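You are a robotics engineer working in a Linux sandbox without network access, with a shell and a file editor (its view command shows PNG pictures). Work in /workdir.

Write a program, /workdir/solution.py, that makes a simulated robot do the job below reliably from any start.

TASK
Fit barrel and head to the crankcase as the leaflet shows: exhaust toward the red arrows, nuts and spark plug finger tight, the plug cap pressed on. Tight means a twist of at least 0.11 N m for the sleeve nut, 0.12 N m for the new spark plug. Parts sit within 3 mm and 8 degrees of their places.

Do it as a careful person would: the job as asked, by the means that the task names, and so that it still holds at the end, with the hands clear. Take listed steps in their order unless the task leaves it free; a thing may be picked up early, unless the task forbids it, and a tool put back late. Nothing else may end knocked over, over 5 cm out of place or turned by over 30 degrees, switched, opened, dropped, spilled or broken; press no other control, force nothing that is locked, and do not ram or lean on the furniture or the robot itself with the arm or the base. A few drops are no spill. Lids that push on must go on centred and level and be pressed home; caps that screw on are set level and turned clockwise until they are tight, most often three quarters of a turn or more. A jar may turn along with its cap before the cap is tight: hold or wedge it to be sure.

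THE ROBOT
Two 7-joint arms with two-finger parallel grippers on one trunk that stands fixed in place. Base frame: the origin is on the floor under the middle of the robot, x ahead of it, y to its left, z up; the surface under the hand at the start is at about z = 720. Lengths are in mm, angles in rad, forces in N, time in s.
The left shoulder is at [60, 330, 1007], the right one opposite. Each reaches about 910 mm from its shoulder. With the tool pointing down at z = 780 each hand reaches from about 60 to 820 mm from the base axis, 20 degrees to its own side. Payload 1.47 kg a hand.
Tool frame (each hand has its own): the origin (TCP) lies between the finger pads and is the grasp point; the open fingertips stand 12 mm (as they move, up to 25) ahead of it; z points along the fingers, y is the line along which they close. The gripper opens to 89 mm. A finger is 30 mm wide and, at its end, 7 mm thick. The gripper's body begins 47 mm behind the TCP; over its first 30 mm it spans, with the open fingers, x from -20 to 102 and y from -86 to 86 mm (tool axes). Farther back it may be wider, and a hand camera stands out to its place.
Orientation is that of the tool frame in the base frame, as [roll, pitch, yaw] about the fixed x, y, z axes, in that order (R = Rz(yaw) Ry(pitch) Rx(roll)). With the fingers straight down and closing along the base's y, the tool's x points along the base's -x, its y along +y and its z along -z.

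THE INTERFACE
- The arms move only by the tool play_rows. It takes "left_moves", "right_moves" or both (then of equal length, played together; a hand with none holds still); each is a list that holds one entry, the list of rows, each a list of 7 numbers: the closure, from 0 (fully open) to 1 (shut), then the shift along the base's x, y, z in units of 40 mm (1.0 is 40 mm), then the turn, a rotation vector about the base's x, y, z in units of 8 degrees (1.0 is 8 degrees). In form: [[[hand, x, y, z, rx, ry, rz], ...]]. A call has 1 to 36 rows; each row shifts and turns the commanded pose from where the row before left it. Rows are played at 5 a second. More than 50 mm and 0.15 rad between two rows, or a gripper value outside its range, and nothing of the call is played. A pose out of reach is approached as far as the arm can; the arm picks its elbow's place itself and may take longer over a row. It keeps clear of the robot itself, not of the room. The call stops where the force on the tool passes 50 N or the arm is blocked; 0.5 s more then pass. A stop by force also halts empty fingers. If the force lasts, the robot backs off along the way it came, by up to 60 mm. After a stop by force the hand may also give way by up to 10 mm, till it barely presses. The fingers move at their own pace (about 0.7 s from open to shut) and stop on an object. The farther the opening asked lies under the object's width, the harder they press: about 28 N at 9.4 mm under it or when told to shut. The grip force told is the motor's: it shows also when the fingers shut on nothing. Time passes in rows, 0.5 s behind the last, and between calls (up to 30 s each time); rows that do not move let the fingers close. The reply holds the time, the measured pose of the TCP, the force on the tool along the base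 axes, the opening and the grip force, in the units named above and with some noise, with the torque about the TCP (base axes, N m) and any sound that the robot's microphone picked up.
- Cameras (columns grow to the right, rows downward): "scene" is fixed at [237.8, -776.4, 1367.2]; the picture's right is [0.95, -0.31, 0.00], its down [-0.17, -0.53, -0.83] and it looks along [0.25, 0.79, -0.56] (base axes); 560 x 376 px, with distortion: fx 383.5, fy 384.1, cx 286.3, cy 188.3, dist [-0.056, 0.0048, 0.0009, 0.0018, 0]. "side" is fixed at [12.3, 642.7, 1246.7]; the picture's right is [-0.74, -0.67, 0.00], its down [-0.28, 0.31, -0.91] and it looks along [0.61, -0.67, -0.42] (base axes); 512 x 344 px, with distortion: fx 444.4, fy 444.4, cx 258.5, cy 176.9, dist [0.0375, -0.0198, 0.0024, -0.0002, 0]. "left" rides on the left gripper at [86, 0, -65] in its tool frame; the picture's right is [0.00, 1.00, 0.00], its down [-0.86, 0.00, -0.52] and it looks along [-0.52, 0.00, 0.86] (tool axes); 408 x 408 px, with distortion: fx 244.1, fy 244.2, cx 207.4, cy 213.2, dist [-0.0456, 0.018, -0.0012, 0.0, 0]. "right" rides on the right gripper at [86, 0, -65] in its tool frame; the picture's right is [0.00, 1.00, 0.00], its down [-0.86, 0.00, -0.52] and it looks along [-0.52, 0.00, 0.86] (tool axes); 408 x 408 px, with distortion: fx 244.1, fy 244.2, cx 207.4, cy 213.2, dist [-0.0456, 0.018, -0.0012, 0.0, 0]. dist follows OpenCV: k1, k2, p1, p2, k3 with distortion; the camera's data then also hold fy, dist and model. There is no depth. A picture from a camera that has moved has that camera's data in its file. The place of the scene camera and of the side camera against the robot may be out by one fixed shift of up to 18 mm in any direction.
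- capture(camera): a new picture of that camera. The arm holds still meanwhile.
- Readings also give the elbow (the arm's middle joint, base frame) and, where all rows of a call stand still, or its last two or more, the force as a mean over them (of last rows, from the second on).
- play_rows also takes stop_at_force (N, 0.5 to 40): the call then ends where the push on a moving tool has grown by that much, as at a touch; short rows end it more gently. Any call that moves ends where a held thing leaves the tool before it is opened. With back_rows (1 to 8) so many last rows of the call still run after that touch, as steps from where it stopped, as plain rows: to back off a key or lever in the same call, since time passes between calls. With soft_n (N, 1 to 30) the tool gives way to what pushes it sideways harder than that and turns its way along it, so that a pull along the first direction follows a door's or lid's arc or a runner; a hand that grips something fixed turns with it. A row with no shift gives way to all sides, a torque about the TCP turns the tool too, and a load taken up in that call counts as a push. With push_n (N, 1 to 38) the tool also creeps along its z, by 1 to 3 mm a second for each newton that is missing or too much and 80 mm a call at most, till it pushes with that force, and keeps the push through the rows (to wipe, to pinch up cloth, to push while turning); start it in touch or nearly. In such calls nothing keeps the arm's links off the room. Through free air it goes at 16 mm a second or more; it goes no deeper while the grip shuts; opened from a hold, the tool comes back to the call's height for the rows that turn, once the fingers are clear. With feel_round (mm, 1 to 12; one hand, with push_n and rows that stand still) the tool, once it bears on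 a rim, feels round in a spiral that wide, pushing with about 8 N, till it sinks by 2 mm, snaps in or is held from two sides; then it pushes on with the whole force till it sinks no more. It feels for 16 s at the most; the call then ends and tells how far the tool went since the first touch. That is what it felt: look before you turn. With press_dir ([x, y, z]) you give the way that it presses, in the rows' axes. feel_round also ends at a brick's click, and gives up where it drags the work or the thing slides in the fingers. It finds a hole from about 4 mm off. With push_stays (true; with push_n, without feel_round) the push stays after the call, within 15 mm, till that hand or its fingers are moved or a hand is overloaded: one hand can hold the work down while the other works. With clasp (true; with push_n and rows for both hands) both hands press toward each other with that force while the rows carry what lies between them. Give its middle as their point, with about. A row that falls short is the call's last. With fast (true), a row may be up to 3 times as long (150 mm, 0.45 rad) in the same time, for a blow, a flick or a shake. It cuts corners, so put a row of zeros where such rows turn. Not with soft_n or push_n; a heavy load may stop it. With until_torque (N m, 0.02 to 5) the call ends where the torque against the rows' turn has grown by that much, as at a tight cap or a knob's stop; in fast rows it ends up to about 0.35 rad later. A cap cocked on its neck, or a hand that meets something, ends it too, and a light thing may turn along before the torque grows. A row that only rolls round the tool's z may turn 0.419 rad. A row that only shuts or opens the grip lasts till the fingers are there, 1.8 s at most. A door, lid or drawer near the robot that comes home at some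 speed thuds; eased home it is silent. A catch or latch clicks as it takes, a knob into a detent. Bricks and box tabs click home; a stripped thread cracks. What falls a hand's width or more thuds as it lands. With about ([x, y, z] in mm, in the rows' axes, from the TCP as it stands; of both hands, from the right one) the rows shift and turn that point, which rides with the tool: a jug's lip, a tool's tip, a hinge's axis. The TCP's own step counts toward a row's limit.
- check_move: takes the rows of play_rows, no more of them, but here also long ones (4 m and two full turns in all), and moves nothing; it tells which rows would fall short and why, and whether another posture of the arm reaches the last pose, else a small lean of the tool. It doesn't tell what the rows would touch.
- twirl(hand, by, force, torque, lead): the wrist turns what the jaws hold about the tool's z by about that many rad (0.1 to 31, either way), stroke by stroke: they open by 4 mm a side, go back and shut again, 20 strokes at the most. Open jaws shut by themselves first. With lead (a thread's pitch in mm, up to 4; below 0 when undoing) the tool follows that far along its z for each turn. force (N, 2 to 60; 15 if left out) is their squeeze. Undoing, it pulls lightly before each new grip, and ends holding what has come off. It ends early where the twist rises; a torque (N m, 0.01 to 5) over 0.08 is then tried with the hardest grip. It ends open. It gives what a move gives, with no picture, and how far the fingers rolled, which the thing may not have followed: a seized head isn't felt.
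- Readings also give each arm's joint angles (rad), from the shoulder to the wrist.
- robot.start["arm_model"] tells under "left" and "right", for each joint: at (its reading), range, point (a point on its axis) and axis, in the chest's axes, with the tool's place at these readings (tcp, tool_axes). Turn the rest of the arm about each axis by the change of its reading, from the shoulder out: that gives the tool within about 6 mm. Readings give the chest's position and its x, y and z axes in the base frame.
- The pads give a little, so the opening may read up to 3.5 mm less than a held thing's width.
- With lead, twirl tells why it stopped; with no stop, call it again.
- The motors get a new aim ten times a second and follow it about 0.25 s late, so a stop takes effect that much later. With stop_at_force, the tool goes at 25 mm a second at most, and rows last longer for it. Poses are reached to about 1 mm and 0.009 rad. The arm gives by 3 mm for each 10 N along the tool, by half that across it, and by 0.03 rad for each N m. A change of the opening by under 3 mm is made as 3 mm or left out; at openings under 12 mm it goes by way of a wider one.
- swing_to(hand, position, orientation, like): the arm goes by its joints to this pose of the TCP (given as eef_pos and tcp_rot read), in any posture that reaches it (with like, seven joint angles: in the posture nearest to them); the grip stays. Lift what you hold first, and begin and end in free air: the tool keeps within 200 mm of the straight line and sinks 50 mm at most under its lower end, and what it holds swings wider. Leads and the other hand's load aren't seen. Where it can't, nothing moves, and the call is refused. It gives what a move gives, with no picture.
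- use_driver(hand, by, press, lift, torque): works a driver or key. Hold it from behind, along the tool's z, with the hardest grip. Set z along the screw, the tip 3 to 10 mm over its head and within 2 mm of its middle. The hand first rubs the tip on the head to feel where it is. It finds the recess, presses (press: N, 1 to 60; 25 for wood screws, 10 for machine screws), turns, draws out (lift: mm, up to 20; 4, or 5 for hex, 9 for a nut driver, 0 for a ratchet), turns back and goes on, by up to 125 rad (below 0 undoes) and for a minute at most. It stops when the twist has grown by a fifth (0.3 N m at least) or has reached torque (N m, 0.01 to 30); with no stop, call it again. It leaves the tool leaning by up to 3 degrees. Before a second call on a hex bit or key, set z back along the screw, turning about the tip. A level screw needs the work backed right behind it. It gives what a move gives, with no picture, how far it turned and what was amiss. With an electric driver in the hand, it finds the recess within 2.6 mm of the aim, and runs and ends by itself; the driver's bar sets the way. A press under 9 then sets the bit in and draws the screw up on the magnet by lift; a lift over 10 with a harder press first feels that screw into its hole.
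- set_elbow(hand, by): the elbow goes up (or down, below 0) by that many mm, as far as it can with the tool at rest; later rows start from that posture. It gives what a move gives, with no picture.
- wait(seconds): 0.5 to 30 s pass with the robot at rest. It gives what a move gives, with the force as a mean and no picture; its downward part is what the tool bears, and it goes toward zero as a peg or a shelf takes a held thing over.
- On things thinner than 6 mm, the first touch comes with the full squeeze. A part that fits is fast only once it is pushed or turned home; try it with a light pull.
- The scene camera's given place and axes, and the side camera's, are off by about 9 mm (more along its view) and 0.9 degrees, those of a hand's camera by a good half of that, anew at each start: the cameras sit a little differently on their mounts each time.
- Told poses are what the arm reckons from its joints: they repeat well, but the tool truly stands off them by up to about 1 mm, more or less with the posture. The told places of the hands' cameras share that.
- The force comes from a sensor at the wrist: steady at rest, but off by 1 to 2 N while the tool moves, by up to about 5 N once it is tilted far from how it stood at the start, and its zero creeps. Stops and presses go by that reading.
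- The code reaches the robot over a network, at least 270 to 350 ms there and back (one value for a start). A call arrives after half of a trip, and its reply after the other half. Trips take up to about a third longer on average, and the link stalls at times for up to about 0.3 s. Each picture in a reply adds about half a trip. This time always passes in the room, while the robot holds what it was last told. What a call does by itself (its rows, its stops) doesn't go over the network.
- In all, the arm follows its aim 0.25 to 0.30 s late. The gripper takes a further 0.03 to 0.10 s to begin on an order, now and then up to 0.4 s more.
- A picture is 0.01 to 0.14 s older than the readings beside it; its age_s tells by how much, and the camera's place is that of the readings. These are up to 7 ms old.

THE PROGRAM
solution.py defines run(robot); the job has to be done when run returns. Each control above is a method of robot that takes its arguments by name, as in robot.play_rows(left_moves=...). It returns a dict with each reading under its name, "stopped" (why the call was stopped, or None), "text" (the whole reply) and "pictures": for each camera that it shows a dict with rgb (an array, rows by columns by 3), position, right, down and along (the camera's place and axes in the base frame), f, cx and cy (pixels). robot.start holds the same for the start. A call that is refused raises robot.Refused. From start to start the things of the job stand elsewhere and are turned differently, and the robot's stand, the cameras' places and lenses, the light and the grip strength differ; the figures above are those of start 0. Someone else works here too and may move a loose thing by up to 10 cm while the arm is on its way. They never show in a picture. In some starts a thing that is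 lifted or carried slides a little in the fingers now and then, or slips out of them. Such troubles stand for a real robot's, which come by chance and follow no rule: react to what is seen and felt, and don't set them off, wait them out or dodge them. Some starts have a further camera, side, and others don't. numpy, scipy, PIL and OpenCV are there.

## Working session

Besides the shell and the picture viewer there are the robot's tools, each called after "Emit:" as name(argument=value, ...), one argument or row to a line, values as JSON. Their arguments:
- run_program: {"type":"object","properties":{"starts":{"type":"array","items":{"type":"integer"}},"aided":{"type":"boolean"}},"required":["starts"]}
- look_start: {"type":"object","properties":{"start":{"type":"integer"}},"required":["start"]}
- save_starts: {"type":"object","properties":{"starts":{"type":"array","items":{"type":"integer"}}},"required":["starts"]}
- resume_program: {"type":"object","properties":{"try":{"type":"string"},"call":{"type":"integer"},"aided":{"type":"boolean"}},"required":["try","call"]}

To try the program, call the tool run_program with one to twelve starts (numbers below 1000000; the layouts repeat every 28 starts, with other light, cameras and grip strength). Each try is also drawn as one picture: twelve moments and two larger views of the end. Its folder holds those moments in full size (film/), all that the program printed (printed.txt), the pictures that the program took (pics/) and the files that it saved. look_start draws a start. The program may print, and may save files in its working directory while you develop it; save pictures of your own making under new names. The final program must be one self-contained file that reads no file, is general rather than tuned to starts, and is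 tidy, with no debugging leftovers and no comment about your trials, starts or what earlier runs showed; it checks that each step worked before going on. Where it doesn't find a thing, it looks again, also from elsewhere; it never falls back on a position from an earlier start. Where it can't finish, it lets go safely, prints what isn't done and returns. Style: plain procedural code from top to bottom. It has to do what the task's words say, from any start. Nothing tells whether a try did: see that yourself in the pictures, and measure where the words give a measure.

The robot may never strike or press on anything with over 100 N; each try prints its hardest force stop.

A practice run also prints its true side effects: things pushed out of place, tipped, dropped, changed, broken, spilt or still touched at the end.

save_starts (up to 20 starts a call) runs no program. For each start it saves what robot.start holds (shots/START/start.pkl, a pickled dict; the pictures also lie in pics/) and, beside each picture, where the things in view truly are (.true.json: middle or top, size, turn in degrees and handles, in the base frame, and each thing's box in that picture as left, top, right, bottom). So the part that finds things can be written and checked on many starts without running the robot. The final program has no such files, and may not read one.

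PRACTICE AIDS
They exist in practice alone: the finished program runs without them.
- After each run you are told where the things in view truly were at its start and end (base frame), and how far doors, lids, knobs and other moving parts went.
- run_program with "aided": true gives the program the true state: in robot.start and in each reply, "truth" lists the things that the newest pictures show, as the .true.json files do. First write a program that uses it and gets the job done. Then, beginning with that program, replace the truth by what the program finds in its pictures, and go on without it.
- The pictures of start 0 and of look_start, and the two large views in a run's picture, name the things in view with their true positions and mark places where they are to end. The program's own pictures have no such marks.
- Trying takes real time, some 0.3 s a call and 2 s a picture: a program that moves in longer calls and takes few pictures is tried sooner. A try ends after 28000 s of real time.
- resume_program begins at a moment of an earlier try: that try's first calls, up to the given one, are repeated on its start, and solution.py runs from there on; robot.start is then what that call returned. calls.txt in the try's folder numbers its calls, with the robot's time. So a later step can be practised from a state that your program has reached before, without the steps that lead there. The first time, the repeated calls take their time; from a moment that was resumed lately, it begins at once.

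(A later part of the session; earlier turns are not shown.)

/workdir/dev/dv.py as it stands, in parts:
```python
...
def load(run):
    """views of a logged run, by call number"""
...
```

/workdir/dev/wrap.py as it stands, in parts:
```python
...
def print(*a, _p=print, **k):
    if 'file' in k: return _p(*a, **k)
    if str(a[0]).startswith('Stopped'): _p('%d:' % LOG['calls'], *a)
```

View /tmp/a.png

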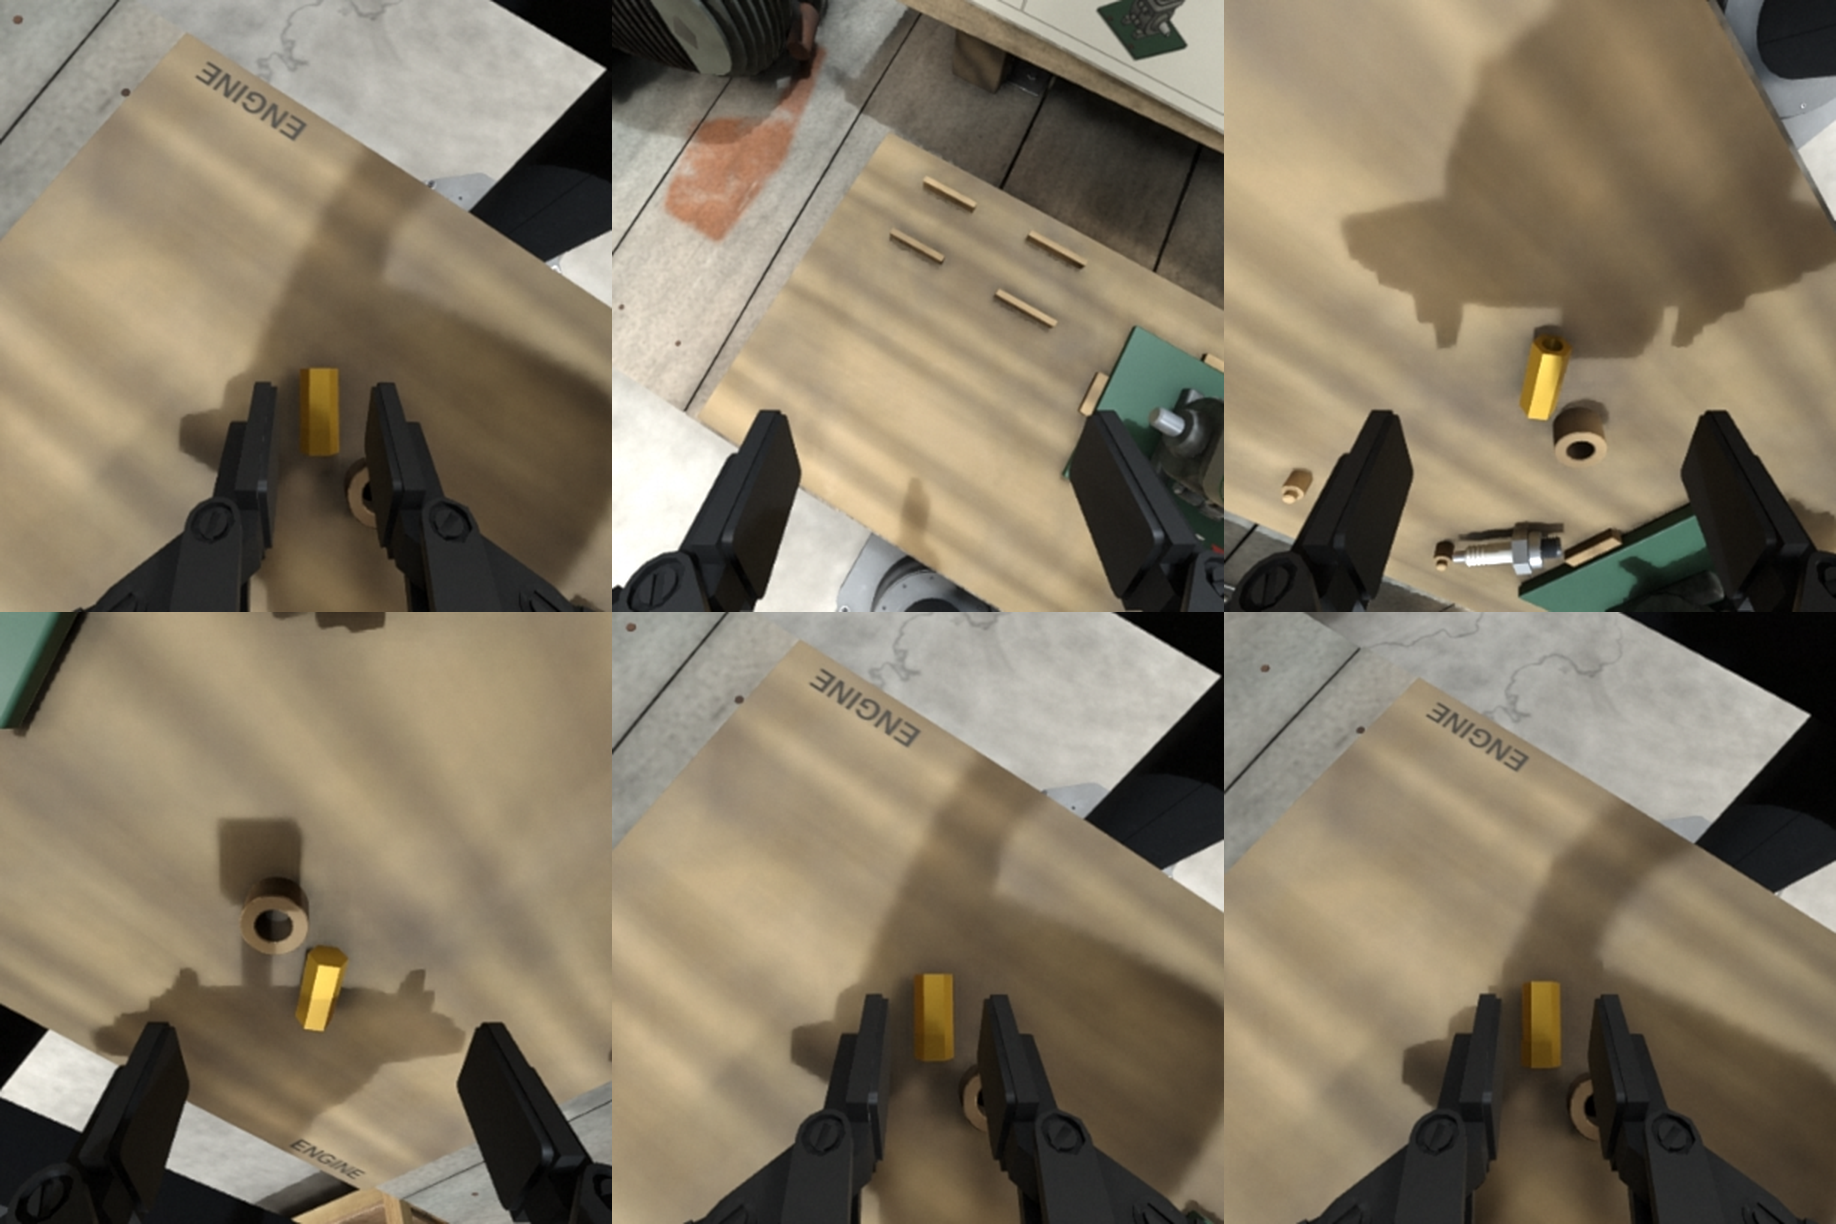

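```bash
cd /workdir; cat src/d_find.py
```

```text
# ----------------------------------------------------------- finding things

def grid(middle, half_x, half_y, cell):
    """Points of a level plane; rows run along y."""
    x, y = np.meshgrid(np.arange(-half_x, half_x + cell / 2, cell), np.arange(-half_y, half_y + cell / 2, cell))
    return middle + np.stack([x, y, 0 * x], -1)


def plan_view(view, kind, points):
    """A channel of a picture, laid out on a grid of points, and which of them are in sight."""
    pixels = project(view, points).astype(np.float32)
    return cv2.remap(channel(view, kind), pixels, None, cv2.INTER_LINEAR), in_sight(view, pixels)


def search(views, shape, kind, points, yaws, count=3, blur=0.8):
    """The poses on a grid in which a flat shape lies best on the pictures' edges: (score, p, R), best first."""
    cell, slopes, cover = points[0, 1, 0] - points[0, 0, 0], 0, 0
    for view in views:
        image, shown = plan_view(view, kind, points)
        slope = np.array(np.gradient(cv2.GaussianBlur(image, None, blur))[::-1])
        slopes, cover = slopes - shown * slope / (np.hypot(*slope) + 5 / (1 + blur)), cover + shown
    slopes, reach = np.float32(slopes / np.maximum(cover, 1) ** 0.8), int(np.hypot(*shape[:, :2].T).max() / cell) + 1
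    scores = []
    for R in turn(UP, np.array(yaws, float)):
        column, row = np.round(shape[:, :3] @ R.T / cell).astype(int).T[:2] + reach
        stamps = np.zeros((2, 2 * reach + 1, 2 * reach + 1), np.float32)
        np.add.at(stamps, (slice(None), row, column), (shape[:, 3:6] @ R.T).T[:2] / len(shape))
        scores.append(sum(cv2.filter2D(slope, -1, stamp, borderType=cv2.BORDER_CONSTANT)
                          for slope, stamp in zip(slopes, stamps)))
    best, found = np.max(scores, 0), []
    for _ in range(count):
        row, column = np.unravel_index(best.argmax(), best.shape)
        found.append((best[row, column], points[row, column], turn(UP, yaws[np.argmax([s[row, column] for s in scores])])))
        cv2.circle(best, (int(column), int(row)), max(reach // 2, 2), -1, -1)
    return found


def place_engine(p, R):
    W['engine'] = (np.array([p[0], p[1], 0.]), R)
    W['fixtures'] = fixtures()
    W['built']['studs'] = [block(at(*stud), 4, 4, STUD_TOP, DECK, 4) for stud in STUDS]
    W['built']['piston'] = [block(at(0, 0, 0), 23, 23, 873.5, corner=23)]


def spot_engine():
    """Finds the crankcase's green plate roughly; while the pictures leave a doubt, takes more from high up."""
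    W['fixtures'] = {'bench': block([0, 0], 2000, 2000, 950, R=np.eye(3)),
                     'beyond': block([1100, 0], 500, 2000, 1200, R=np.eye(3))}
    views = [look(camera) for camera in W['robot'].start['pictures']]
    room, votes = grid(np.array([550., 50., PLATE]), 400, 600, 4), []
    for hand, x, y in ((None, 0, 0), ('left', 400, 100), ('right', 400, -100), ('left', 330, 300), ('right', 330, 0)):
        if hand:
            p, R = np.array([x, y, 1060.]), tool(180 - y / 8)
            go(hand, inverse(hand, p[None], R[None])[0][0], p, R)
            views = [look(hand)]
        votes += [(max(score - 0.3, 1e-3) * (2 if view['hand'] else 1), p)
                  for view in views for score, p, _ in search([view], PLATE_EDGE, 'green', room, [-5, 0, 5], 2, 2.5)]
        weights, places = map(np.array, zip(*votes))
        agree = np.linalg.norm(places[:, None] - places, axis=2) < 55
        support = agree @ weights
        best = agree[support.argmax()]
        if support.max() > 0.4 + 1.5 * (agree @ (weights * ~best)).max():
            return np.average(places[best], 0, weights[best]), np.eye(3)
    raise Trouble('the crankcase was not found')


def calibrate(hand):
    """Measures how the hand's camera sits, by the fingers against the board, and the board's colour in its pictures."""
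    side, found = np.sign(shoulder(hand)[1]), []
    spots = [at(-30, y, BOARD) for y in (-270, -200, -130, 130 * side, 250 * side, -300)]
    for spot in sorted(spots, key=lambda spot: np.linalg.norm(spot - shoulder(hand)) > 780):
        try:
            view = look_at(spot, UP, 235, hands=[hand], rays=[(-0.75, 0, 0.66)])
        except Trouble:
            continue
        pixels = project(view, grid(at(-30, 0, BOARD), 140, 360, 8))
        colours = np.array([sample(view['rgb'][..., k], pixels[in_sight(view, pixels)]) for k in range(3)]).T
        W['wood'][hand] = np.float32(np.median(colours / colours.mean(1, keepdims=True).clip(1), 0))
        found.append(mount_from_fingers(view))
        if sum(max(score - 0.75, 0) for _, _, score in found) > 0.25:
            break
    if not found or max(score for _, _, score in found) < 0.6:
        raise Trouble('the %s camera could not be measured' % hand)
    places, axes, scores = map(np.array, zip(*found))
    W['mount'][hand] = (np.average(places, 0, scores ** 20), Rotation.from_matrix(axes).mean(scores ** 20).as_matrix())


def find_engine():
    """Finds the crankcase, and the side of it that the red arrows mark."""
    place_engine(*spot_engine())
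    W['unseen'] = [block(at(-30, 0, 0), 190, 420, 825), block(at(0, 0, 0), 60, 60, 950)]
    for hand in HANDS:
        calibrate(hand)
    views = []
    for towards in ((-0.4, 0, 1), (0, 0.5, 1), (0, -0.5, 1), (0.3, 0, 1)):
        views.append(look_at(at(0, 0, STUD_TOP + 5), towards, 160))
        _, p, R = search(views, PLATE_EDGE, 'green', grid(at(0, 0, PLATE), 150, 160, 2), range(-12, 13, 3), 1)[0]
        p, R, score = fit(views, PLATE_BODY, 'green', p, R)
        sides = [min(np.percentile([plan_view(view, 'red', p + grid([-62, y, 0], 12, 16, 1.5) @ side.T)[0]
                                    for view in views], 97) for y in (-50, 50))
                 for side in R @ turn(UP, [0, 90, 180, 270])]
        if score > 0.55 and max(sides) > 15 + 2 * np.median(sides).clip(0):
            place_engine(p, R)
            W['unseen'] = [block(at(-30, 240, 0), 190, 180, 825)]
            W['exhaust'] = R @ turn(UP, 90 * np.argmax(sides))
            return
    raise Trouble('the plate with the red arrows was not found')


def lying(yaw, slope=0.):
    """The axes of a nut, the plug or the cap whose top end points that way."""
    return turn(UP, yaw) @ turn([0, 1, 0], 90 - slope) @ turn(UP, 30)


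def resting(name, p):
    """Where a part at about this place has its origin: on the rails or a peg, if it is thin and there, else on the ground."""
    heights = [z for x, y, z in HOLDERS.get(name, ()) if np.linalg.norm((at(x, y, z) - p)[:2]) < KINDS[name]['width'] / 3]
    return np.array([p[0], p[1], heights[0] if heights else ground(p) + KINDS[name]['rest']])


def patches(view, name, points):
    """Brass patches of about a nut's size, or red ones of the cap's, on a grid: (score, p, R)."""
    (red, shown), (brass, _), (grey, _) = (plan_view(view, kind, points) for kind in ('red', 'brass', 'grey'))
    mask = (brass > np.minimum(12 + 0.2 * grey, 42)) & (red < 0.55 * brass) if name == 'nut' else red > 15 + 0.55 * grey
    mask = cv2.morphologyEx(np.uint8(mask & shown), cv2.MORPH_CLOSE, np.ones((5, 5)))
    count, labels = cv2.connectedComponents(cv2.morphologyEx(mask, cv2.MORPH_OPEN, np.ones((3, 3))))
    cell, found = points[0, 1, 0] - points[0, 0, 0], []
    for label in range(1, count):
        patch = points[labels == label]
        share = len(patch) * cell ** 2 / (560 if name == 'nut' else 900)
        if 0.2 < share < 3.5:
            spread, axes = np.linalg.eigh(np.cov(patch.T))
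            if 2.2 ** 2 < spread[1] < 13 ** 2:
                steep = unit(view['place'] - patch.mean(0))[2]
                found.append((min(share, 1) * steep, patch.mean(0), lying(heading(axes[:, 2]))))
    return found


def plug_likeness(view, p, R):
    """How much a place looks like the plug: a white insulator, a grey hexagon and a dark thread in a row."""
    pieces = [p + np.outer(np.linspace(a, b, 9), R[:, 2]) for a, b in ((0, 22), (-19, -7), (-31, -24))]
    white, _, dark = (np.median(seen(view, 'grey', piece)) + 1 for piece in pieces)
    neutral = min(tint(view, 'steel', piece) for piece in pieces)
    return np.prod(np.clip([2.2 * (white - dark) / (white + dark), neutral / 0.22, white / 150], 0, 1))


# For each kind of part: the height at which it is looked for, the turns that are tried, and the least score.
SOUGHT = {'base gasket': (745.5, range(0, 90, 10), 0.45), 'barrel': (815, range(0, 90, 6), 0.5),
          'head gasket': (745.5, range(0, 90, 10), 0.38), 'head': (760, range(0, 180, 6), 0.29),
          'washer': (743.6, [0], 0.68), 'nut': (740, None, 0.18), 'plug': (742, range(0, 360, 15), 0.5),
          'cap': (742, None, 0.2)}


def spot(view, name, middle, half_x, half_y):
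    """What may be loose parts of one kind, in a stretch of the bench round that middle: (score, p, R)."""
    (height, yaws, least), kind = SOUGHT[name], KINDS[name]
    points = grid(middle * [1, 1, 0] + height * UP, half_x, half_y, 1.5)
    if name == 'plug':
        found = search([view], INSULATOR, 'white', points, yaws, 12)
        found = [(score, p, lying(heading(R[:, 0]))) for score, p, R in found]
        found = [(score * plug_likeness(view, p, R), p, R) for score, p, R in found]
    elif yaws is None:
        found = patches(view, name, points)
    else:
        found = search([view], kind['shape'], kind['colour'], points, yaws, 5 if name == 'washer' else 1)
    solid = np.array([*map(W['fixtures'].get, ('case', 'shaft', 'far clutter')), *sum(W['built'].values(), [])])
    return [(score, p, R) for score, p, R in found if score > least and in_clear_view(view['place'][None], p, solid, 0)[0]]


def loose(name):
    return [part for part in W['loose'] if part['kind'] == name]


def tipped_barrel(views, heads):
    """A list of the barrel, if it leans or lies on the board: the grey body there that is neither engine nor head."""
    points = grid(at(-30, 0, 778), 200, 400, 4)
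    images, shown = map(np.array, zip(*[plan_view(view, 'metal', points) for view in views]))
    support = cv2.GaussianBlur(((shown * (images > 25)).sum(0) / (shown.sum(0) + 0.5)) ** 2, None, 6)
    support *= (np.abs((points - at(-30, 0, 778)) @ W['engine'][1]) < [150, 375, 1]).all(2)
    for middle, room in [(at(0, 0, 0), 110)] + [(head['p'], 75) for head in heads]:
        support *= np.linalg.norm((points - middle)[..., :2], axis=2) > room
    if support.max() < 0.4:
        return []
    middle = points.reshape(-1, 3)[support.argmax()]
    views = sorted([view for view in views if in_sight(view, project(view, middle))],
                   key=lambda view: np.linalg.norm(view['place'] - middle))[:4]
    guesses = [turn(UP, yaw) @ turn([0, -1, 0], lean) for lean in (5, 38, 69, 90) for yaw in range(0, 360, 30)]
    p, R, score = max((fit(views, BARREL_BODY, 'metal', middle + 38 * R[:, 2], R, (15, 15, 5, 10, 10, 15), (16, 9, 5, 3, 2))
                       for R in guesses), key=lambda each: each[2])
    part = dict(kind='barrel', p=p, R=max(R @ turn(UP, [0, 90, 180, 270]), key=lambda axes: axes[2, 0]))
    return [part] if score > 0.35 and tipped(part) else []


def survey():
    """Looks over the board, and on from elsewhere while some are missing, and lists the parts still to be fitted."""
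    views, found = [], {name: [] for name in W['wanted']}
    for k, (x, y, z) in enumerate([(-30, 270, 830), (125, 70, 745), (125, -70, 745), (-30, -270, 745), (-120, -30, 745),
                                   (-120, 300, 830), (-130, 110, 830), (90, -340, 745), (-130, -340, 745),
                                   (70, 320, 830), (0, -130, 745), (0, 130, 830)]):
        try:
            views.append(look_at(at(x, y, z) + W['shuffle'] * W['dice'].uniform(-5, 5, 3) * [1, 1, 0], UP, 1060 - z))
        except Trouble as trouble:
            print(trouble)
            continue
        parts = []
        for name in found:
            found[name] += [(*each, views[-1]) for each in spot(views[-1], name, at(-5, 0, 0), 200, 460)]
            apart = 24 if name in ('nut', 'washer') else np.inf
            for _, p, R, view in sorted(found[name], key=lambda each: -each[0]):
                if all(np.linalg.norm(p - part['p']) > apart for part in parts if part['kind'] == name):
                    parts.append(dict(kind=name, p=p, R=R, view=view))
        if k >= 4 and all(sum(part['kind'] == name for part in parts) >= W['wanted'].count(name) for name in found):
            break
    if not views:
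        raise Trouble('the board could not be looked at')
    for part in parts:
        kind, view = KINDS[part['kind']], part.pop('view')
        if 'radius' not in kind:
            part['p'], part['R'], _ = fit([view], kind['shape'], kind['colour'], resting(part['kind'], part['p']), part['R'])
        if part['kind'] == 'barrel':
            W['unseen'] = [block(part['p'], 71, 71, 795, corner=71)]
    W['loose'] = parts
    for barrel in tipped_barrel(views, loose('head')) if W['shuffle'] and 'barrel' in found else ():
        W['loose'], W['unseen'] = [part for part in parts if part['kind'] != 'barrel'] + [barrel], []
    if not W['leaflet']:
        above = [view for view in views if (view['place'] - at(70, 0, 0)) @ W['engine'][1][:, 0] > 0]
        yaws = heading(W['engine'][1][:, 0]) + np.arange(-3, 3.1, 0.5)
        shelf = grid(at(173, 110, 850), 20, 110, 1)
        for score, p, R in search(above, LEAFLET_EDGE, 'light', shelf, yaws, 1, 2) if above else ():
            if score > 0.7:
                W['leaflet'] = (p * [1, 1, 0], R)
                W['fixtures'] = fixtures()


def cocked_gasket(name):
    """A list of the gasket that hangs tilted on the studs, if it does."""
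    kind, top = KINDS[name], at(0, 0, STUD_TOP + 1.5)
    views = [look_at(top, UP + side * W['exhaust'][:, 1], 160) for side in (0.3, -0.3)]
    p, R, score = max((fit(views, kind['shape'], kind['colour'], top - (0.55 * tilt + lower) * UP,
                           W['exhaust'] @ turn(UP, yaw) @ turn([0, 1, 0], tilt), (4, 4, 6, 8, 8, 2), (12, 8, 5, 3, 2))
                       for yaw in range(0, 360, 90) for tilt in (12, 24, 36) for lower in (0, 12)), key=lambda each: each[2])
    return [dict(kind=name, p=p, R=R)] if score > 0.36 and p[2] > STUD_TOP - 30 else []


def exhaust_seen(view, p, R):
    """Whether the brown stub shows at the barrel's -x side; None if the picture does not show that spot."""
    points = p + grid(np.array([-61., 0, -32]), 5, 6, 2).reshape(-1, 3) @ R.T
    body = np.array([block(p, 45, 45, p[2], R=R)])
    if in_clear_view(view['place'][None], points.mean(0), body, 0)[0] and in_sight(view, project(view, points)).all():
        red, steel = (np.median(seen(view, kind, points) / (seen(view, 'grey', points) + 3)) for kind in ('red', 'steel'))
        return bool(0.04 < min(red + 0.02, red + steel / 2) and red < 0.6)
    return None


def examine_barrel(part):
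    """Finds out on which side the barrel's exhaust is: from above, then from its likeliest sides, till two looks agree."""
    sides, votes, looked = part['R'] @ turn(UP, [0, 90, 180, 270]), np.zeros(4), np.zeros(4)
    for k in range(6):
        side = np.argmax(votes - looked)
        looked[side] += 1.5 * (k > 0)
        try:
            view = look_at(part['p'], UP - 0.4 * (k > 0) * sides[side][:, 0], 220, part)
        except Trouble as trouble:
            print(trouble)
            continue
        p, _, score = fit([view], BARREL, 'light', part['p'], part['R'], (3, 3, 0, 0, 0, 3))
        if score < 0.4 or np.linalg.norm(p - part['p']) > 6:
            raise Trouble('the barrel is not where it was')
        votes += [{True: 1, None: 0, False: -1}[exhaust_seen(view, p, axes)] for axes in sides]
        second, best = np.argsort(votes)[-2:]
        if votes[best] >= 2 + max(votes[second], 0):
            part['R'], W['unseen'] = sides[best], []
            return True
    raise Trouble("the barrel's exhaust was not found")


def outline(part):
    """The shape and channel by which a loose part is fitted; off the board, only the plug's insulator stands out."""
    ends = part['p'] + np.outer([-30, 30], part['R'][:, 2])
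    if tipped(part) and part['R'][2, 2] < 0.7:
        return BARREL_BODY, 'metal'
    if part['kind'] == 'plug' and min(map(ground, ends)) < BOARD:
        return PLUG[3:4], 'white'
    return KINDS[part['kind']]['shape'], KINDS[part['kind']]['colour']


def fit_rod(part, views, spots):
    """Fits a nut, the plug or the cap, seen at these spots in the views, as lying, leaning or standing."""
    kind, (shape, colour), fits = KINDS[part['kind']], outline(part), []
    flat = ground(part['p']) + kind['rest']
    for height, slope, bonus in ((flat, 0, 0.1), (BOARD + 4, 25, 0), (BOARD + 4, -25, 0),
                                 (ground(part['p']) + kind['box'][1][2], 90, 0)):
        p = np.mean([on_level(view, project(view, place), height)[0] for view, place in zip(views, spots)], 0)
        p, R, score = fit(views, shape, colour, p, lying(heading(part['R'][:, 2]), slope), (9, 9, 2, 12, 12, 12),
                          (12, 8, 5, 3, 2))
        fits.append((score + bonus, p, R))
    score, p, R = max(fits, key=lambda each: each[0])
    if abs(R[2, 2]) < 0.12 and abs(p[2] - flat) < 3:
        p, R, _ = fit(views, shape, colour, resting(part['kind'], p), lying(heading(R[:, 2])), spans=(4, 3, 2))
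    part.update(p=p, R=R)
    return score


def bore_seen(view, p, R):
    """How much a bore's rim shows, spoke by spoke, in a nut's end at -z; None if the picture does not show that end well."""
    face, rings = p - 17 * R[:, 2], [ring(radius)[:, :3] for radius in (3.3, 5.2)]
    spots = face + (grid(np.zeros(3), 0.5, 0.5, 0.5).reshape(-1, 1, 1, 3) + rings) @ R.T
    if unit(view['place'] - face) @ -R[:, 2] > 0.34 and in_sight(view, project(view, spots)).all():
        inner, outer = np.moveaxis(seen(view, 'grey', spots), 1, 0)
        return np.percentile(1 - inner / (outer + 1e-6), 65, axis=1).max()
    return None


def groove_seen(view, p, R):
    """How dark a thin ring shows round the cap, near its end at +z."""
    front = unit(np.cross(R[:, 2], np.cross(view['place'] - p, R[:, 2])))
    rings = np.arange(4, 17, 0.25)[:, None, None] * R[:, 2] + 10 * turn(R[:, 2], np.arange(-40, 41, 10)) @ front
    shade = np.log(seen(view, 'grey', p + rings).mean(1) + 5)
    return (np.minimum(shade[:-12], shade[12:]) - shade[6:-6]).max()


def examine_rod(part):
    """Measures how a nut, the plug or the cap lies; returns whether it also showed which way round it is."""
    name, views, spots, axis = part['kind'], [], [], unit(part['R'][:, 2] * [1, 1, 0])
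    across = np.cross(UP, axis)
    for aside in [1.1 * axis, -1.1 * axis] * (name == 'nut') + [0.4 * across, -0.4 * across, 0.4 * axis, -0.4 * axis]:
        try:
            view = look_at(part['p'], UP + aside, 150 if name == 'nut' else 180, part)
        except Trouble as trouble:
            print(trouble)
            continue
        near = [each for each in spot(view, name, part['p'], 75, 75) if np.linalg.norm((each[1] - part['p'])[:2]) < 28]
        if near:
            _, p, R = min(near, key=lambda each: np.linalg.norm(each[1] - part['p']) - 20 * each[0])
            views, spots = views + [view], spots + [p]
            if len(views) == 1:
                part['R'] = R
        elif not views:
            break
        if len(views) > 1 and np.linalg.norm(views[-1]['place'] - views[0]['place']) > 45:
            break
    if not views or fit_rod(part, views, spots) < 0.45:
        raise Trouble('the %s is not where it was' % name)
    if name == 'plug':
        return True
    p, ways = part['p'], [part['R'], part['R'] @ turn([1, 0, 0], 180)]
    signs = [[(bore_seen if name == 'nut' else groove_seen)(view, p, R) for view in views] for R in ways]
    first, second = (max([each for each in end if each is not None], default=0.22) for end in signs)
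    part['R'] = ways[int(second > first)]
    return abs(first - second) > (0.09 if name == 'nut' else 0.05)


def fit_fallen(part, views):
    """Fits a gasket or the head as lying level, or, if that shows clearly better, as leaning on something."""
    kind, p, R = KINDS[part['kind']], part['p'], part['R']
    leans = (np.eye(3), *turn([1, 0, 0], [12, -12]), *turn([0, 1, 0], [12, -12]))
    p, R, score = max((fit(views, *outline(part), p * [1, 1, 0] + (BOARD + kind['rest'] + rise) * UP, lean @ R,
                           (6, 6, 6, 8, 8, 6), (12, 8, 5, 3, 2)) for rise in (2, 10) for lean in leans),
                      key=lambda each: each[2])
    level = fit(views, *outline(part), resting(part['kind'], p), turn(UP, heading(R[:, 0])), (6, 6, 0, 0, 0, 6))
    moved = np.linalg.norm(p - level[0]) > 2.5 or R[2, 2] < 0.998
    part['p'], part['R'] = (p, R) if moved and score > level[2] + (0.19 if level[0][2] > PLATE + 4 else 0.05) else level[:2]
    return max(score, level[2])


def examine(part):
    """Looks closely at a loose part, where the survey does not tell enough; returns whether its pose is now known."""
    if part['kind'] == 'barrel':
        return not tipped(part) and examine_barrel(part)
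    if W['shuffle'] and KINDS[part['kind']]['width'] > 25 and part['p'][2] < DECK:
        sides = turn(UP, heading(part['p'] - at(0, 0, 0)) + np.array([70, -70]))[:, :, 0]
        if fit_fallen(part, [look_at(part['p'] + 15 * UP, UP + 0.3 * side, 210, part) for side in sides]) < 0.3:
            raise Trouble('the %s is not where it was' % part['kind'])
    return 'radius' not in KINDS[part['kind']] or examine_rod(part)
```

```bash
cd /workdir; cat src/y_main.py; grep -n "HOLDERS\|def obstacles" -n src/a_base.py src/b_vision.py
```

```text
# ------------------------------------------------------------------ the job

def begin(robot):
    W.clear()
    W.update(robot=robot, now=robot.start, dice=np.random.default_rng(0), shuffle=0., busy=None, held=None, placed=None,
             loose=[], unseen=[], leaflet=None, built={}, mount={}, wood={}, asked=dict.fromkeys(HANDS, OPEN), heard='',
             wanted=['base gasket', 'barrel', 'head gasket', 'head'] + ['washer'] * 4 + ['nut'] * 4 + ['plug', 'cap'])
    learn_arms(robot.start)
    W['home'] = {hand: inverse(hand, shoulder(hand)[None] * [1, 1.7, 1] + [190, 0, 90],
                               tool(40 * np.sign(shoulder(hand)[1]))[None])[0][0] for hand in HANDS}


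def room_taken(name, place, proud):
    """The blocks round a part on the engine; a round one may stand proud of its final height."""
    if name == 'barrel':
        return [block(place, 45, 45, BARREL_TOP, corner=16), block(place - 57 * W['exhaust'][:, 0], 14, 14, 873, 843)]
    if name == 'head':
        return [block(place, 45, 45, 930.6, corner=10), block(place, 13.7, 13.7, 940.2, corner=13.7)]
    pieces = {'nut': [(8, 952.5)], 'plug': [(12, 957.2), (6, 995.5)], 'cap': [(10, 1016)]}.get(name, [])
    return [block(place, radius, radius, top + proud, corner=radius) for radius, top in pieces]


def washer_seen(view, home):
    """Whether a washer's rim shows round a stud, on the side toward the head's corner."""
    out = turn(UP, heading(home - at(0, 0, 0)) + np.arange(-75, 76, 7.5))[:, :, 0]
    spokes, rims = np.arange(7, 12.6, 0.25)[:, None, None] * out, []
    for middle in grid(home, 2.4, 2.4, 0.4).reshape(-1, 3):
        shade = np.log(seen(view, 'grey', middle + spokes) + 8)
        fall = np.median(shade[:-4] - shade[4:], axis=1)
        rims.append(fall[3:5].max() - np.median(fall))
    return max(rims) > 0.12


def shows_in_place(name, place, proud=3):
    """Looks at a part on the engine, from up to three sides, till it is seen to be home or at most that far above."""
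    kind = KINDS[name]
    home, round_one = place * [1, 1, 0] + kind['home'] * UP, 'radius' in kind
    for yaw in np.add([0, 50, -50], 12 * W['shuffle']):
        if name == 'washer':
            outward = turn(UP, yaw / 2) @ unit(place - at(0, 0, 0))
            if washer_seen(look_at(home + 25 * UP, UP + 0.3 * outward, 130), home):
                return True
            continue
        towards = UP - (1.2 if round_one else 0.9 if name == 'barrel' else 0.4) * turn(UP, yaw) @ W['exhaust'][:, 0]
        view = look_at(home * [1, 1, 0] + max(home[2] + 30 * round_one, STUD_TOP + 8) * UP, towards, 150)
        doubt = (0.3, 0.3, 6, 0, 0, 20 * (name != 'cap')) if round_one else (2, 2, 2, 0, 0, 2)
        p, R, score = max((fit([view], kind['shape'], kind['colour'], home + rise * UP, W['exhaust'] @ turn(UP, spin), doubt)
                           for rise in (0, 7) for spin in (0, 20, 40)[:3 if name in THREADS else 1]),
                          key=lambda each: each[2])
        if score > 0.33 and -6 < p[2] - home[2] < proud + 3 * name.endswith('gasket'):
            if name != 'barrel' or exhaust_seen(view, p, R):
                return True
    return False


def install(name, place):
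    """Fits one part and checks it; what an earlier attempt got done is not done again."""
    kind, step = KINDS[name], len(W['wanted'])
    if step not in W['built']:
        if not W['held']:
            fetch(name, place)
        W['heard'] = ''
        put_on(place)
        if kind['width'] > 25:
            W['engine'] = (load_pose()[0] * [1, 1, 0], W['engine'][1])
        W['built'][step], W['placed'] = room_taken(name, place, 9 if name in THREADS else 2), step
        if name == 'cap':
            press(W['held']['hand'], GRIP_PRESS)
        let_go((kind['entry'] - kind['low'] + 14) * UP)
    if name in THREADS:
        screw_in(name, place)
    if name == 'cap' and 'snap' not in W['heard']:
        press_cap(place)
    if not shows_in_place(name, place):
        raise Trouble('the %s does not show in its place' % name)
    W['built'][step] = room_taken(name, place, 0)


def over_engine():
    """Whether the held part is so low over the engine that it may be on the studs or the plug."""
    p = load_pose()[0]
    return np.linalg.norm((p - at(0, 0, 0))[:2]) < 50 and p[2] < KINDS[W['held']['kind']]['entry'] + 6


def get_clear():
    """Opens a hand that grips something fixed, and lifts its load off the engine; one that will not come is left there."""
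    hand = W['busy']
    play(hand, [STILL] * 3)
    if len(W['wanted']) in W['built']:
        W['held'] = None
    for force in (12, 12, 18, 18, 26, 26):
        if W['held'] and holding() and over_engine():
            rise = KINDS[W['held']['kind']]['entry'] + 14 - load_pose()[0][2]
            shift(hand, rise * UP, step=5, stop_at_force=force)
    if W['held'] and (over_engine() or not holding()):
        W['held'] = None
    if not W['held'] and gripping(hand):
        jaws(hand, min(opening(hand) + 9, OPEN))


def recover(name, place):
    """After a trouble: frees the hand, lays down what it can take again, and looks at the loose parts anew.

    A part that left the fingers over its place counts as being on there, unless it is found lying about."""
    step = len(W['wanted'])
    over_place = W['held'] and np.linalg.norm((load_pose()[0] - place)[:2]) < 10
    get_clear()
    if over_place and not W['held']:
        W['placed'] = step
    if W['placed'] == step:
        W['built'][step] = room_taken(name, place, 9)
    if W['held'] and name not in HOLDERS and ('radius' in KINDS[name] or by_its_ends(W['held']) or W['shuffle'] % 2 == 0):
        lay_down(place)
    if not W['held']:
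        survey()
        if name.endswith('gasket') and not loose(name):
            W['loose'] += cocked_gasket(name)
        if step in W['built'] and len(loose(name)) >= W['wanted'].count(name):
            if 'radius' not in KINDS[name] or not shows_in_place(name, place, 14):
                del W['built'][step]


def look_round():
    for attempt in range(3):
        try:
            W['shuffle'] = float(attempt)
            if 'exhaust' not in W:
                find_engine()
            return survey()
        except Trouble as trouble:
            print(trouble)
    raise Trouble('the work was not found')


def do_job():
    while W['wanted']:
        name = W['wanted'][0]
        place = at(*STUDS[4 - W['wanted'].count(name)]) if name in ('washer', 'nut') else at(0, 0, 0)
        for attempt in range(10):
            try:
                W['shuffle'] = float(attempt)
                if attempt:
                    recover(name, place)
                install(name, place)
                break
            except (Trouble, ValueError, IndexError) as trouble:
                print(trouble)
        else:
            raise Trouble('the %s could not be fitted' % name)
        W['wanted'].pop(0)


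def finish():
    """Lays down what is still held, and takes both arms out of the way."""
    try:
        if W['held']:
            get_clear()
        if W['held']:
            lay_down(at(0, 0, 0))
    except Trouble as trouble:
        print(trouble)
    for hand in sorted(HANDS, key=lambda hand: hand != W['busy']):
        try:
            park(hand)
        except Trouble as trouble:
            print(trouble)


def run(robot):
    begin(robot)
    try:
        look_round()
        do_job()
    except Trouble as trouble:
        print('Stopped: %s. Not done: %s.' % (trouble, ', '.join(W['wanted'])))
    finish()
src/a_base.py:26:HOLDERS = {'base gasket': RAILS, 'head gasket': RAILS, 'washer': [(70, y, 743.6) for y in (-160, -210, -260, -310)]}
src/a_base.py:179:        found['peg %d' % k] = block(at(*HOLDERS['washer'][k]), 6, 6, 743, corner=6)
src/a_base.py:208:def obstacles(without=None, unseen=True):
```

```bash
cd /workdir; sed -n 1,40p src/a_base.py; sed -n 150,240p src/a_base.py; cat dev/dv.py | head -80
```

```text
"""Builds up the engine: base gasket, barrel, head gasket, head, four washers and nuts, spark plug and plug cap.

The hands' cameras find the crankcase and the loose parts. Each part is taken, measured in the fingers, felt onto its
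place and looked at there. After a trouble the hand is freed, the board is looked over anew and the step is tried again.
Lengths are in mm, forces in N, torques in N m; angles are in degrees, but for joint angles and rotation vectors.
"""
import cv2
import numpy as np
from scipy.ndimage import map_coordinates
from scipy.sparse.csgraph import dijkstra
from scipy.spatial.transform import Rotation

HANDS = ('left', 'right')
UP = np.array([0., 0., 1.])
OPEN = 88.8
CAMERA = np.array([86., 0., -65.])
STILL = (np.zeros(3), np.zeros(3))

# Heights in the base frame (mm).
BENCH, BOARD, PLATE, DECK, STUD_TOP = 720., 732., 740., 827.6, 938.
BARREL_TOP, HEAD_FOOT = 901., 902.8
STUDS = np.array([(27., 27., 0.), (27., -27., 0.), (-27., 27., 0.), (-27., -27., 0.)])

# Where the board's rails and pegs, fixed relative to the crankcase, hold a thin part's top.
RAILS = [(70, y, 745.5) for y in range(115, 330, 10)]
HOLDERS = {'base gasket': RAILS, 'head gasket': RAILS, 'washer': [(70, y, 743.6) for y in (-160, -210, -260, -310)]}

# What is known of the robot and the room; filled in as the job goes on.
W = {}


class Trouble(Exception):
    """A step did not work out; it may be tried again."""


# ---------------------------------------------------------------- geometry

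def turn(axis, degrees):
    return Rotation.from_rotvec(np.multiply.outer(np.radians(degrees), axis)).as_matrix()

    arm = W['arm'][hand]
    return (q[:, 3] > bend) & (q > arm['low'] + 0.06).all(1) & (q < arm['high'] - 0.06).all(1)


# -------------------------------------------------------------- clearances

def block(centre, half_x, half_y, top, bottom=0., corner=0., R=None):
    """An upright box with rounded corners, lined up with the crankcase unless R is given."""
    R = W['engine'][1] if R is None else R
    return [centre[0], centre[1], R[0, 0], R[1, 0], half_x - corner, half_y - corner, corner, bottom, top]


def fixtures():
    """The board and what is fixed on and around it, by name."""
    found = {'bench': block(at(0, 0, 0), 2000, 2000, BENCH),
             'board': block(at(-30, 0, 0), 165, 390, BOARD),
             'plate': block(at(0, 0, 0), 75, 90, PLATE),
             'case': block(at(0, 0, 0), 54, 42, DECK, corner=12),
             'shaft': block(at(0, -6, 0), 12, 74, 792, 760),
             'shelf': block(at(450, 25, 0), 257, 385, 850, 805),
             'on shelf': block(at(500, 25, 0), 255, 385, 1050, 805),
             'left clutter': block(at(100, 800, 0), 300, 290, 930),
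             'right clutter': block(at(0, -900, 0), 300, 290, 830),
             'far clutter': block(at(400, -600, 0), 260, 260, 790, corner=70),
             'stand': block([-100, 0], 250, 700, 750, R=np.eye(3)),
             'post': block([-100, 0], 40, 40, 1600, R=np.eye(3)),
             'holder': block(at(-57, -180, 0), 12, 12, 749, corner=12)}
    for k, (x, y) in enumerate([(1, 0), (-1, 0), (0, 1), (0, -1)]):
        found['jig %d' % k] = block(at(81 * x, 96 * y, 0), 5 + 16 * abs(y), 5 + 16 * abs(x), 739)
        found['peg %d' % k] = block(at(*HOLDERS['washer'][k]), 6, 6, 743, corner=6)
    edge, R = W['leaflet'] or (at(158, 110, 0), W['engine'][1])
    for top, below in ((875, 850), (905, 875), (945, 905), (1000, 945), (1070, 1000), (1160, 1070)):
        found['leaflet %d' % top] = block(edge + R @ [98 + (below - 850) / 3, 85, 0], 100, 220, top, 850, R=R)
    for hand in HANDS:
        found[hand + ' arm base'] = block(shoulder(hand), 70, 70, 1080, corner=70)
    for y, half in ((185, 32.5), (300, 31)):
        for side in (half, -half):
            found['rail %s' % side] = block(at(70 + side, y, 0), 3, half - 2.5, 744)
    return found


def tipped(part):
    """Whether this is a barrel that does not stand on its foot; its +x then is the side that has risen."""
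    return part['kind'] == 'barrel' and part['R'][2, 2] < 0.995


def part_block(part):
    p, R, kind = part['p'], part['R'], KINDS[part['kind']]
    if tipped(part):
        return block(p - 41 * R[:, 2], 65, 70, p[2] + 45 * R[2, 0], corner=40, R=turn(UP, heading(R[:, 2])))
    if 'radius' not in kind:
        (x0, y0, _), (x1, y1, z1) = kind['box']
        return block(p + R @ [(x0 + x1) / 2, 0, 0], (x1 - x0) / 2, (y1 - y0) / 2, p[2] + z1, corner=8, R=R)
    half, radius, rise, run = kind['box'][1][2], kind['radius'], abs(R[2, 2]), np.hypot(*R[:2, 2])
    return block(p, half * run + radius * rise, radius, p[2] + half * rise + radius * run, corner=2,
                 R=turn(UP, heading(R[:, 2])))


def obstacles(without=None, unseen=True):
    """The fixtures, the engine as far as it is built, the loose parts but for one, and room not yet looked into."""
    loose = [part_block(part) for part in W['loose'] if part is not without]
    return np.array([*W['fixtures'].values(), *sum(W['built'].values(), []), *loose, *W['unseen'] * unseen])


def other_arm(hand, q=None):
    """Blocks round the other arm, as it stands or in posture q."""
    p, _, points, _ = (v[0] for v in forward(other(hand), (joints(other(hand)) if q is None else q)[None]))
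    balls = [(p + 95 * UP, 125)] + [(points[3] + share * (points[end] - points[3]), 75)
                                    for end in (1, 4) for share in (0, 0.35, 0.7, 1)]
    return np.array([block(middle, r, r, middle[2] + r, middle[2] - r, r, np.eye(3)) for middle, r in balls])


def gaps(balls, radii, blocks, far=40.):
    """For sets of balls (sets, balls, 3), the gap that each ball leaves to the nearest block, if that is not far."""
    low, high = balls.min((0, 1)) - radii.max() - far, balls.max((0, 1)) + radii.max() + far
    least = np.full(balls.shape[:2], far + radii.max(), np.float32)
    x, y, z = np.moveaxis(balls.astype(np.float32), 2, 0)
    for cx, cy, cos, sin, hx, hy, corner, bottom, top in blocks.astype(np.float32):
        size = np.array([abs(cos) * hx + abs(sin) * hy, abs(sin) * hx + abs(cos) * hy]) + corner
        if top < low[2] or np.any([cx, cy] + size < low[:2]) or np.any([cx, cy] - size > high[:2]):
            continue
        a = np.abs((x - cx) * cos + (y - cy) * sin) - hx
        b = np.abs((y - cy) * cos - (x - cx) * sin) - hy
        side = np.hypot(np.maximum(a, 0), np.maximum(b, 0)) + np.minimum(np.maximum(a, b), 0) - corner
        over = np.maximum(z - top, bottom - z)
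        least = np.minimum(least, np.hypot(np.maximum(side, 0), np.maximum(over, 0))
                           + np.minimum(np.maximum(side, over), 0))
    return least - radii


def hand_balls(width):
import pickle,time,glob,os
for f in sorted(glob.glob('/workdir/src/[a-y]_*.py')): exec(compile(open(f).read(),f,'exec'))
np.set_printoptions(precision=2,suppress=True,linewidth=170)
W.update(mount={},wood={},leaflet=None,built={},unseen=[],loose=[],held=None,shuffle=0.,busy=None,dice=np.random.default_rng(0));learn_arms(pickle.load(open('/workdir/shots/0/start.pkl','rb')))
def things(v,name=''):
    T=v.get('truth') or [];return [t for t in (T['things'] if isinstance(T,dict) else T) if name in t['name']]
def old_views(run,names,h,fix=(0,0,0)):
    P=pickle.load(open('/workdir/runs/%s/pics.pkl'%run,'rb'));out=[]
    off=np.load('/workdir/dev/off0_%s.npy'%h)
    for n in names:
        pic,W['now']=P[n];v=as_view(pic,h)
        if h not in W['mount']:
            v['place']=v['place']+v['axes']@(off[:3]+fix);v['axes']=v['axes']@Rotation.from_rotvec(off[3:]).as_matrix();hide_fingers(v)
        out.append(v)
    return out
def drawn(v,items=(),sc=3,crop=None,g=0.7,kind=None,label=''):
    im=(255*(v['rgb'][:,:,::-1]/255)**g).astype(np.uint8) if kind is None else cv2.cvtColor(np.clip(128+2*channel(v,kind),0,255).astype(np.uint8),cv2.COLOR_GRAY2BGR)
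    im=cv2.resize(im,None,fx=sc,fy=sc,interpolation=cv2.INTER_CUBIC)
    for shape,p,R in items:
        pts,nn=edge_points(v,shape,p,R);uv=project(v,pts@R.T+p);ok=in_sight(v,uv)
        for (a,b),o in zip((uv+.5)*sc-.5,ok):
            if abs(a)<1e4 and abs(b)<1e4: cv2.circle(im,(int(round(a)),int(round(b))),1,(0,0,255) if o else (255,0,0),-1)
    if crop:
        u,w=project(v,items[0][1]) if len(crop)==1 else crop[1:];r=int(crop[0]*sc)
        im=cv2.getRectSubPix(im,(2*r,2*r),(int(u*sc),int(w*sc)))
    cv2.putText(im,label,(4,16),0,0.5,(0,255,255),1)
    return im
def sheet(ims,cols,out='/tmp/a.png'):
    ims=list(ims);H=max(i.shape[0] for i in ims);Wd=max(i.shape[1] for i in ims)
    ims=[cv2.copyMakeBorder(i,0,H-i.shape[0],0,Wd-i.shape[1],0) for i in ims]
    while len(ims)%cols: ims.append(np.zeros_like(ims[0]))
    cv2.imwrite(out,np.vstack([np.hstack(ims[i:i+cols]) for i in range(0,len(ims),cols)]))
def ortho(v,c,yaw,hx,hy,sc=10,grid=5):
    xs,ys=np.meshgrid(np.arange(-hx,hx,1/sc),np.arange(hy,-hy,-1/sc));P=np.stack([xs,ys,0*xs],-1)@turn(UP,yaw).T+c;uv=project(v,P).astype(np.float32)
    im=cv2.remap((255*(v['rgb'][:,:,::-1]/255)**.7).astype(np.uint8),uv[...,0],uv[...,1],cv2.INTER_CUBIC)
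    if grid:
        for x in np.arange(-hx//grid*grid,hx,grid):
            for y in np.arange(-hy//grid*grid,hy,grid): cv2.circle(im,(int((x+hx)*sc),int((hy-y)*sc)),2 if x==0 or y==0 else 1,(255,255,0),-1)
    return im
def load(run):
    """views of a logged run, by call number"""
    d=glob.glob('/workdir/runs/%s*'%run if '_' not in run else '/workdir/runs/%s'%run)[0];D=pickle.load(open(d+'/views.pkl','rb'));W['mount'],W['wood']=D['mount'],D['wood'];out={}
    files=sorted([f for f in glob.glob(d+'/pics/*.png') if not os.path.basename(f).startswith('000')],key=lambda f:int(os.path.basename(f).split('_')[0]))
    for v,f in zip(D['views'],files[-len(D['views']):] if len(files)>len(D['views'])+1 else files):
        v['rgb']=cv2.imread(f)[:,:,::-1].astype(np.float32);v['hidden']=np.zeros(v['rgb'].shape[:2],np.uint8)
        if v['hand']:
            if v['hand'] in W['mount']: mount(v,*W['mount'][v['hand']])
            hide_fingers(v)
        out[v['call']]=v
        if v.get('engine'): W['engine']=v['engine']
    return out
```

View /workdir/runs/046_start1405/pics/000_scene.png

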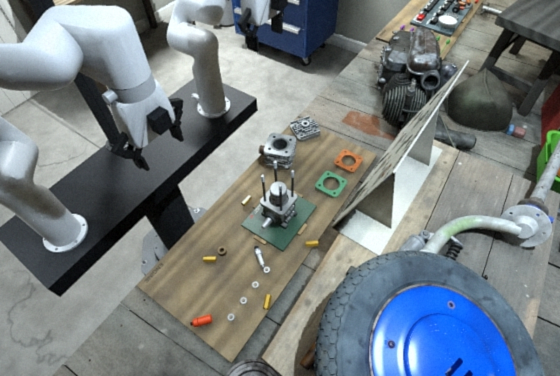

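```bash
cd /workdir; cat runs/046_start1405/pics/1145_right.json | head -40; ls shots | tr '\n' ' '; cat > /tmp/h1.py <<'E'
import json,numpy as np,cv2
def ray(f,u,v):
    j=json.load(open(f));K=np.array([[j['f'] if 'f' in j else j['fx'],0,j['cx']],[0,j.get('fy',j.get('f')),j['cy']],[0,0,1]])
    x,y=cv2.undistortPoints(np.array([[[u,v]]],float),K,np.array(j['dist']))[0,0]
    return np.array(j['position']),x*np.array(j['right'])+y*np.array(j['down'])+np.array(j['along'])
rs=[ray('runs/046_start1405/pics/1145_right.json',(1580-1224)/1.5,447/1.5),ray('runs/046_start1405/pics/1147_right.json',274/1.5,(924-612)/1.5)]
A=sum(np.eye(3)-np.outer(d,d)/(d@d) for o,d in rs);b=sum((np.eye(3)-np.outer(d,d)/(d@d))@o for o,d in rs)
print(np.linalg.solve(A,b))
for o,d in rs: print(o+d*(749-o[2])/d[2])
E
python /tmp/h1.py
```

```text
{"position": [398.6, -213.2, 857.3], "right": [-0.709, 0.7053, 0.0049], "down": [0.6053, 0.605, 0.5173], "along": [0.3618, 0.3698, -0.8558], "f": 244.1, "cx": 207.4, "cy": 213.2, "fy": 244.2, "dist": [-0.0456, 0.018, -0.0012, 0.0, 0], "model": "radial", "age_s": 0.045}0 1 10 1000 1001 11 12 13 14 15 16 17 18 19 2 20 21 22 23 24 25 26 27 28 29 3 31 4 5 56 57 59 6 7 8 9 [ 476.87446424 -111.81507653  751.95870086]
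[ 476.66174082 -105.82296405  749.        ]
[ 478.40764393 -115.12381574  749.        ]
```

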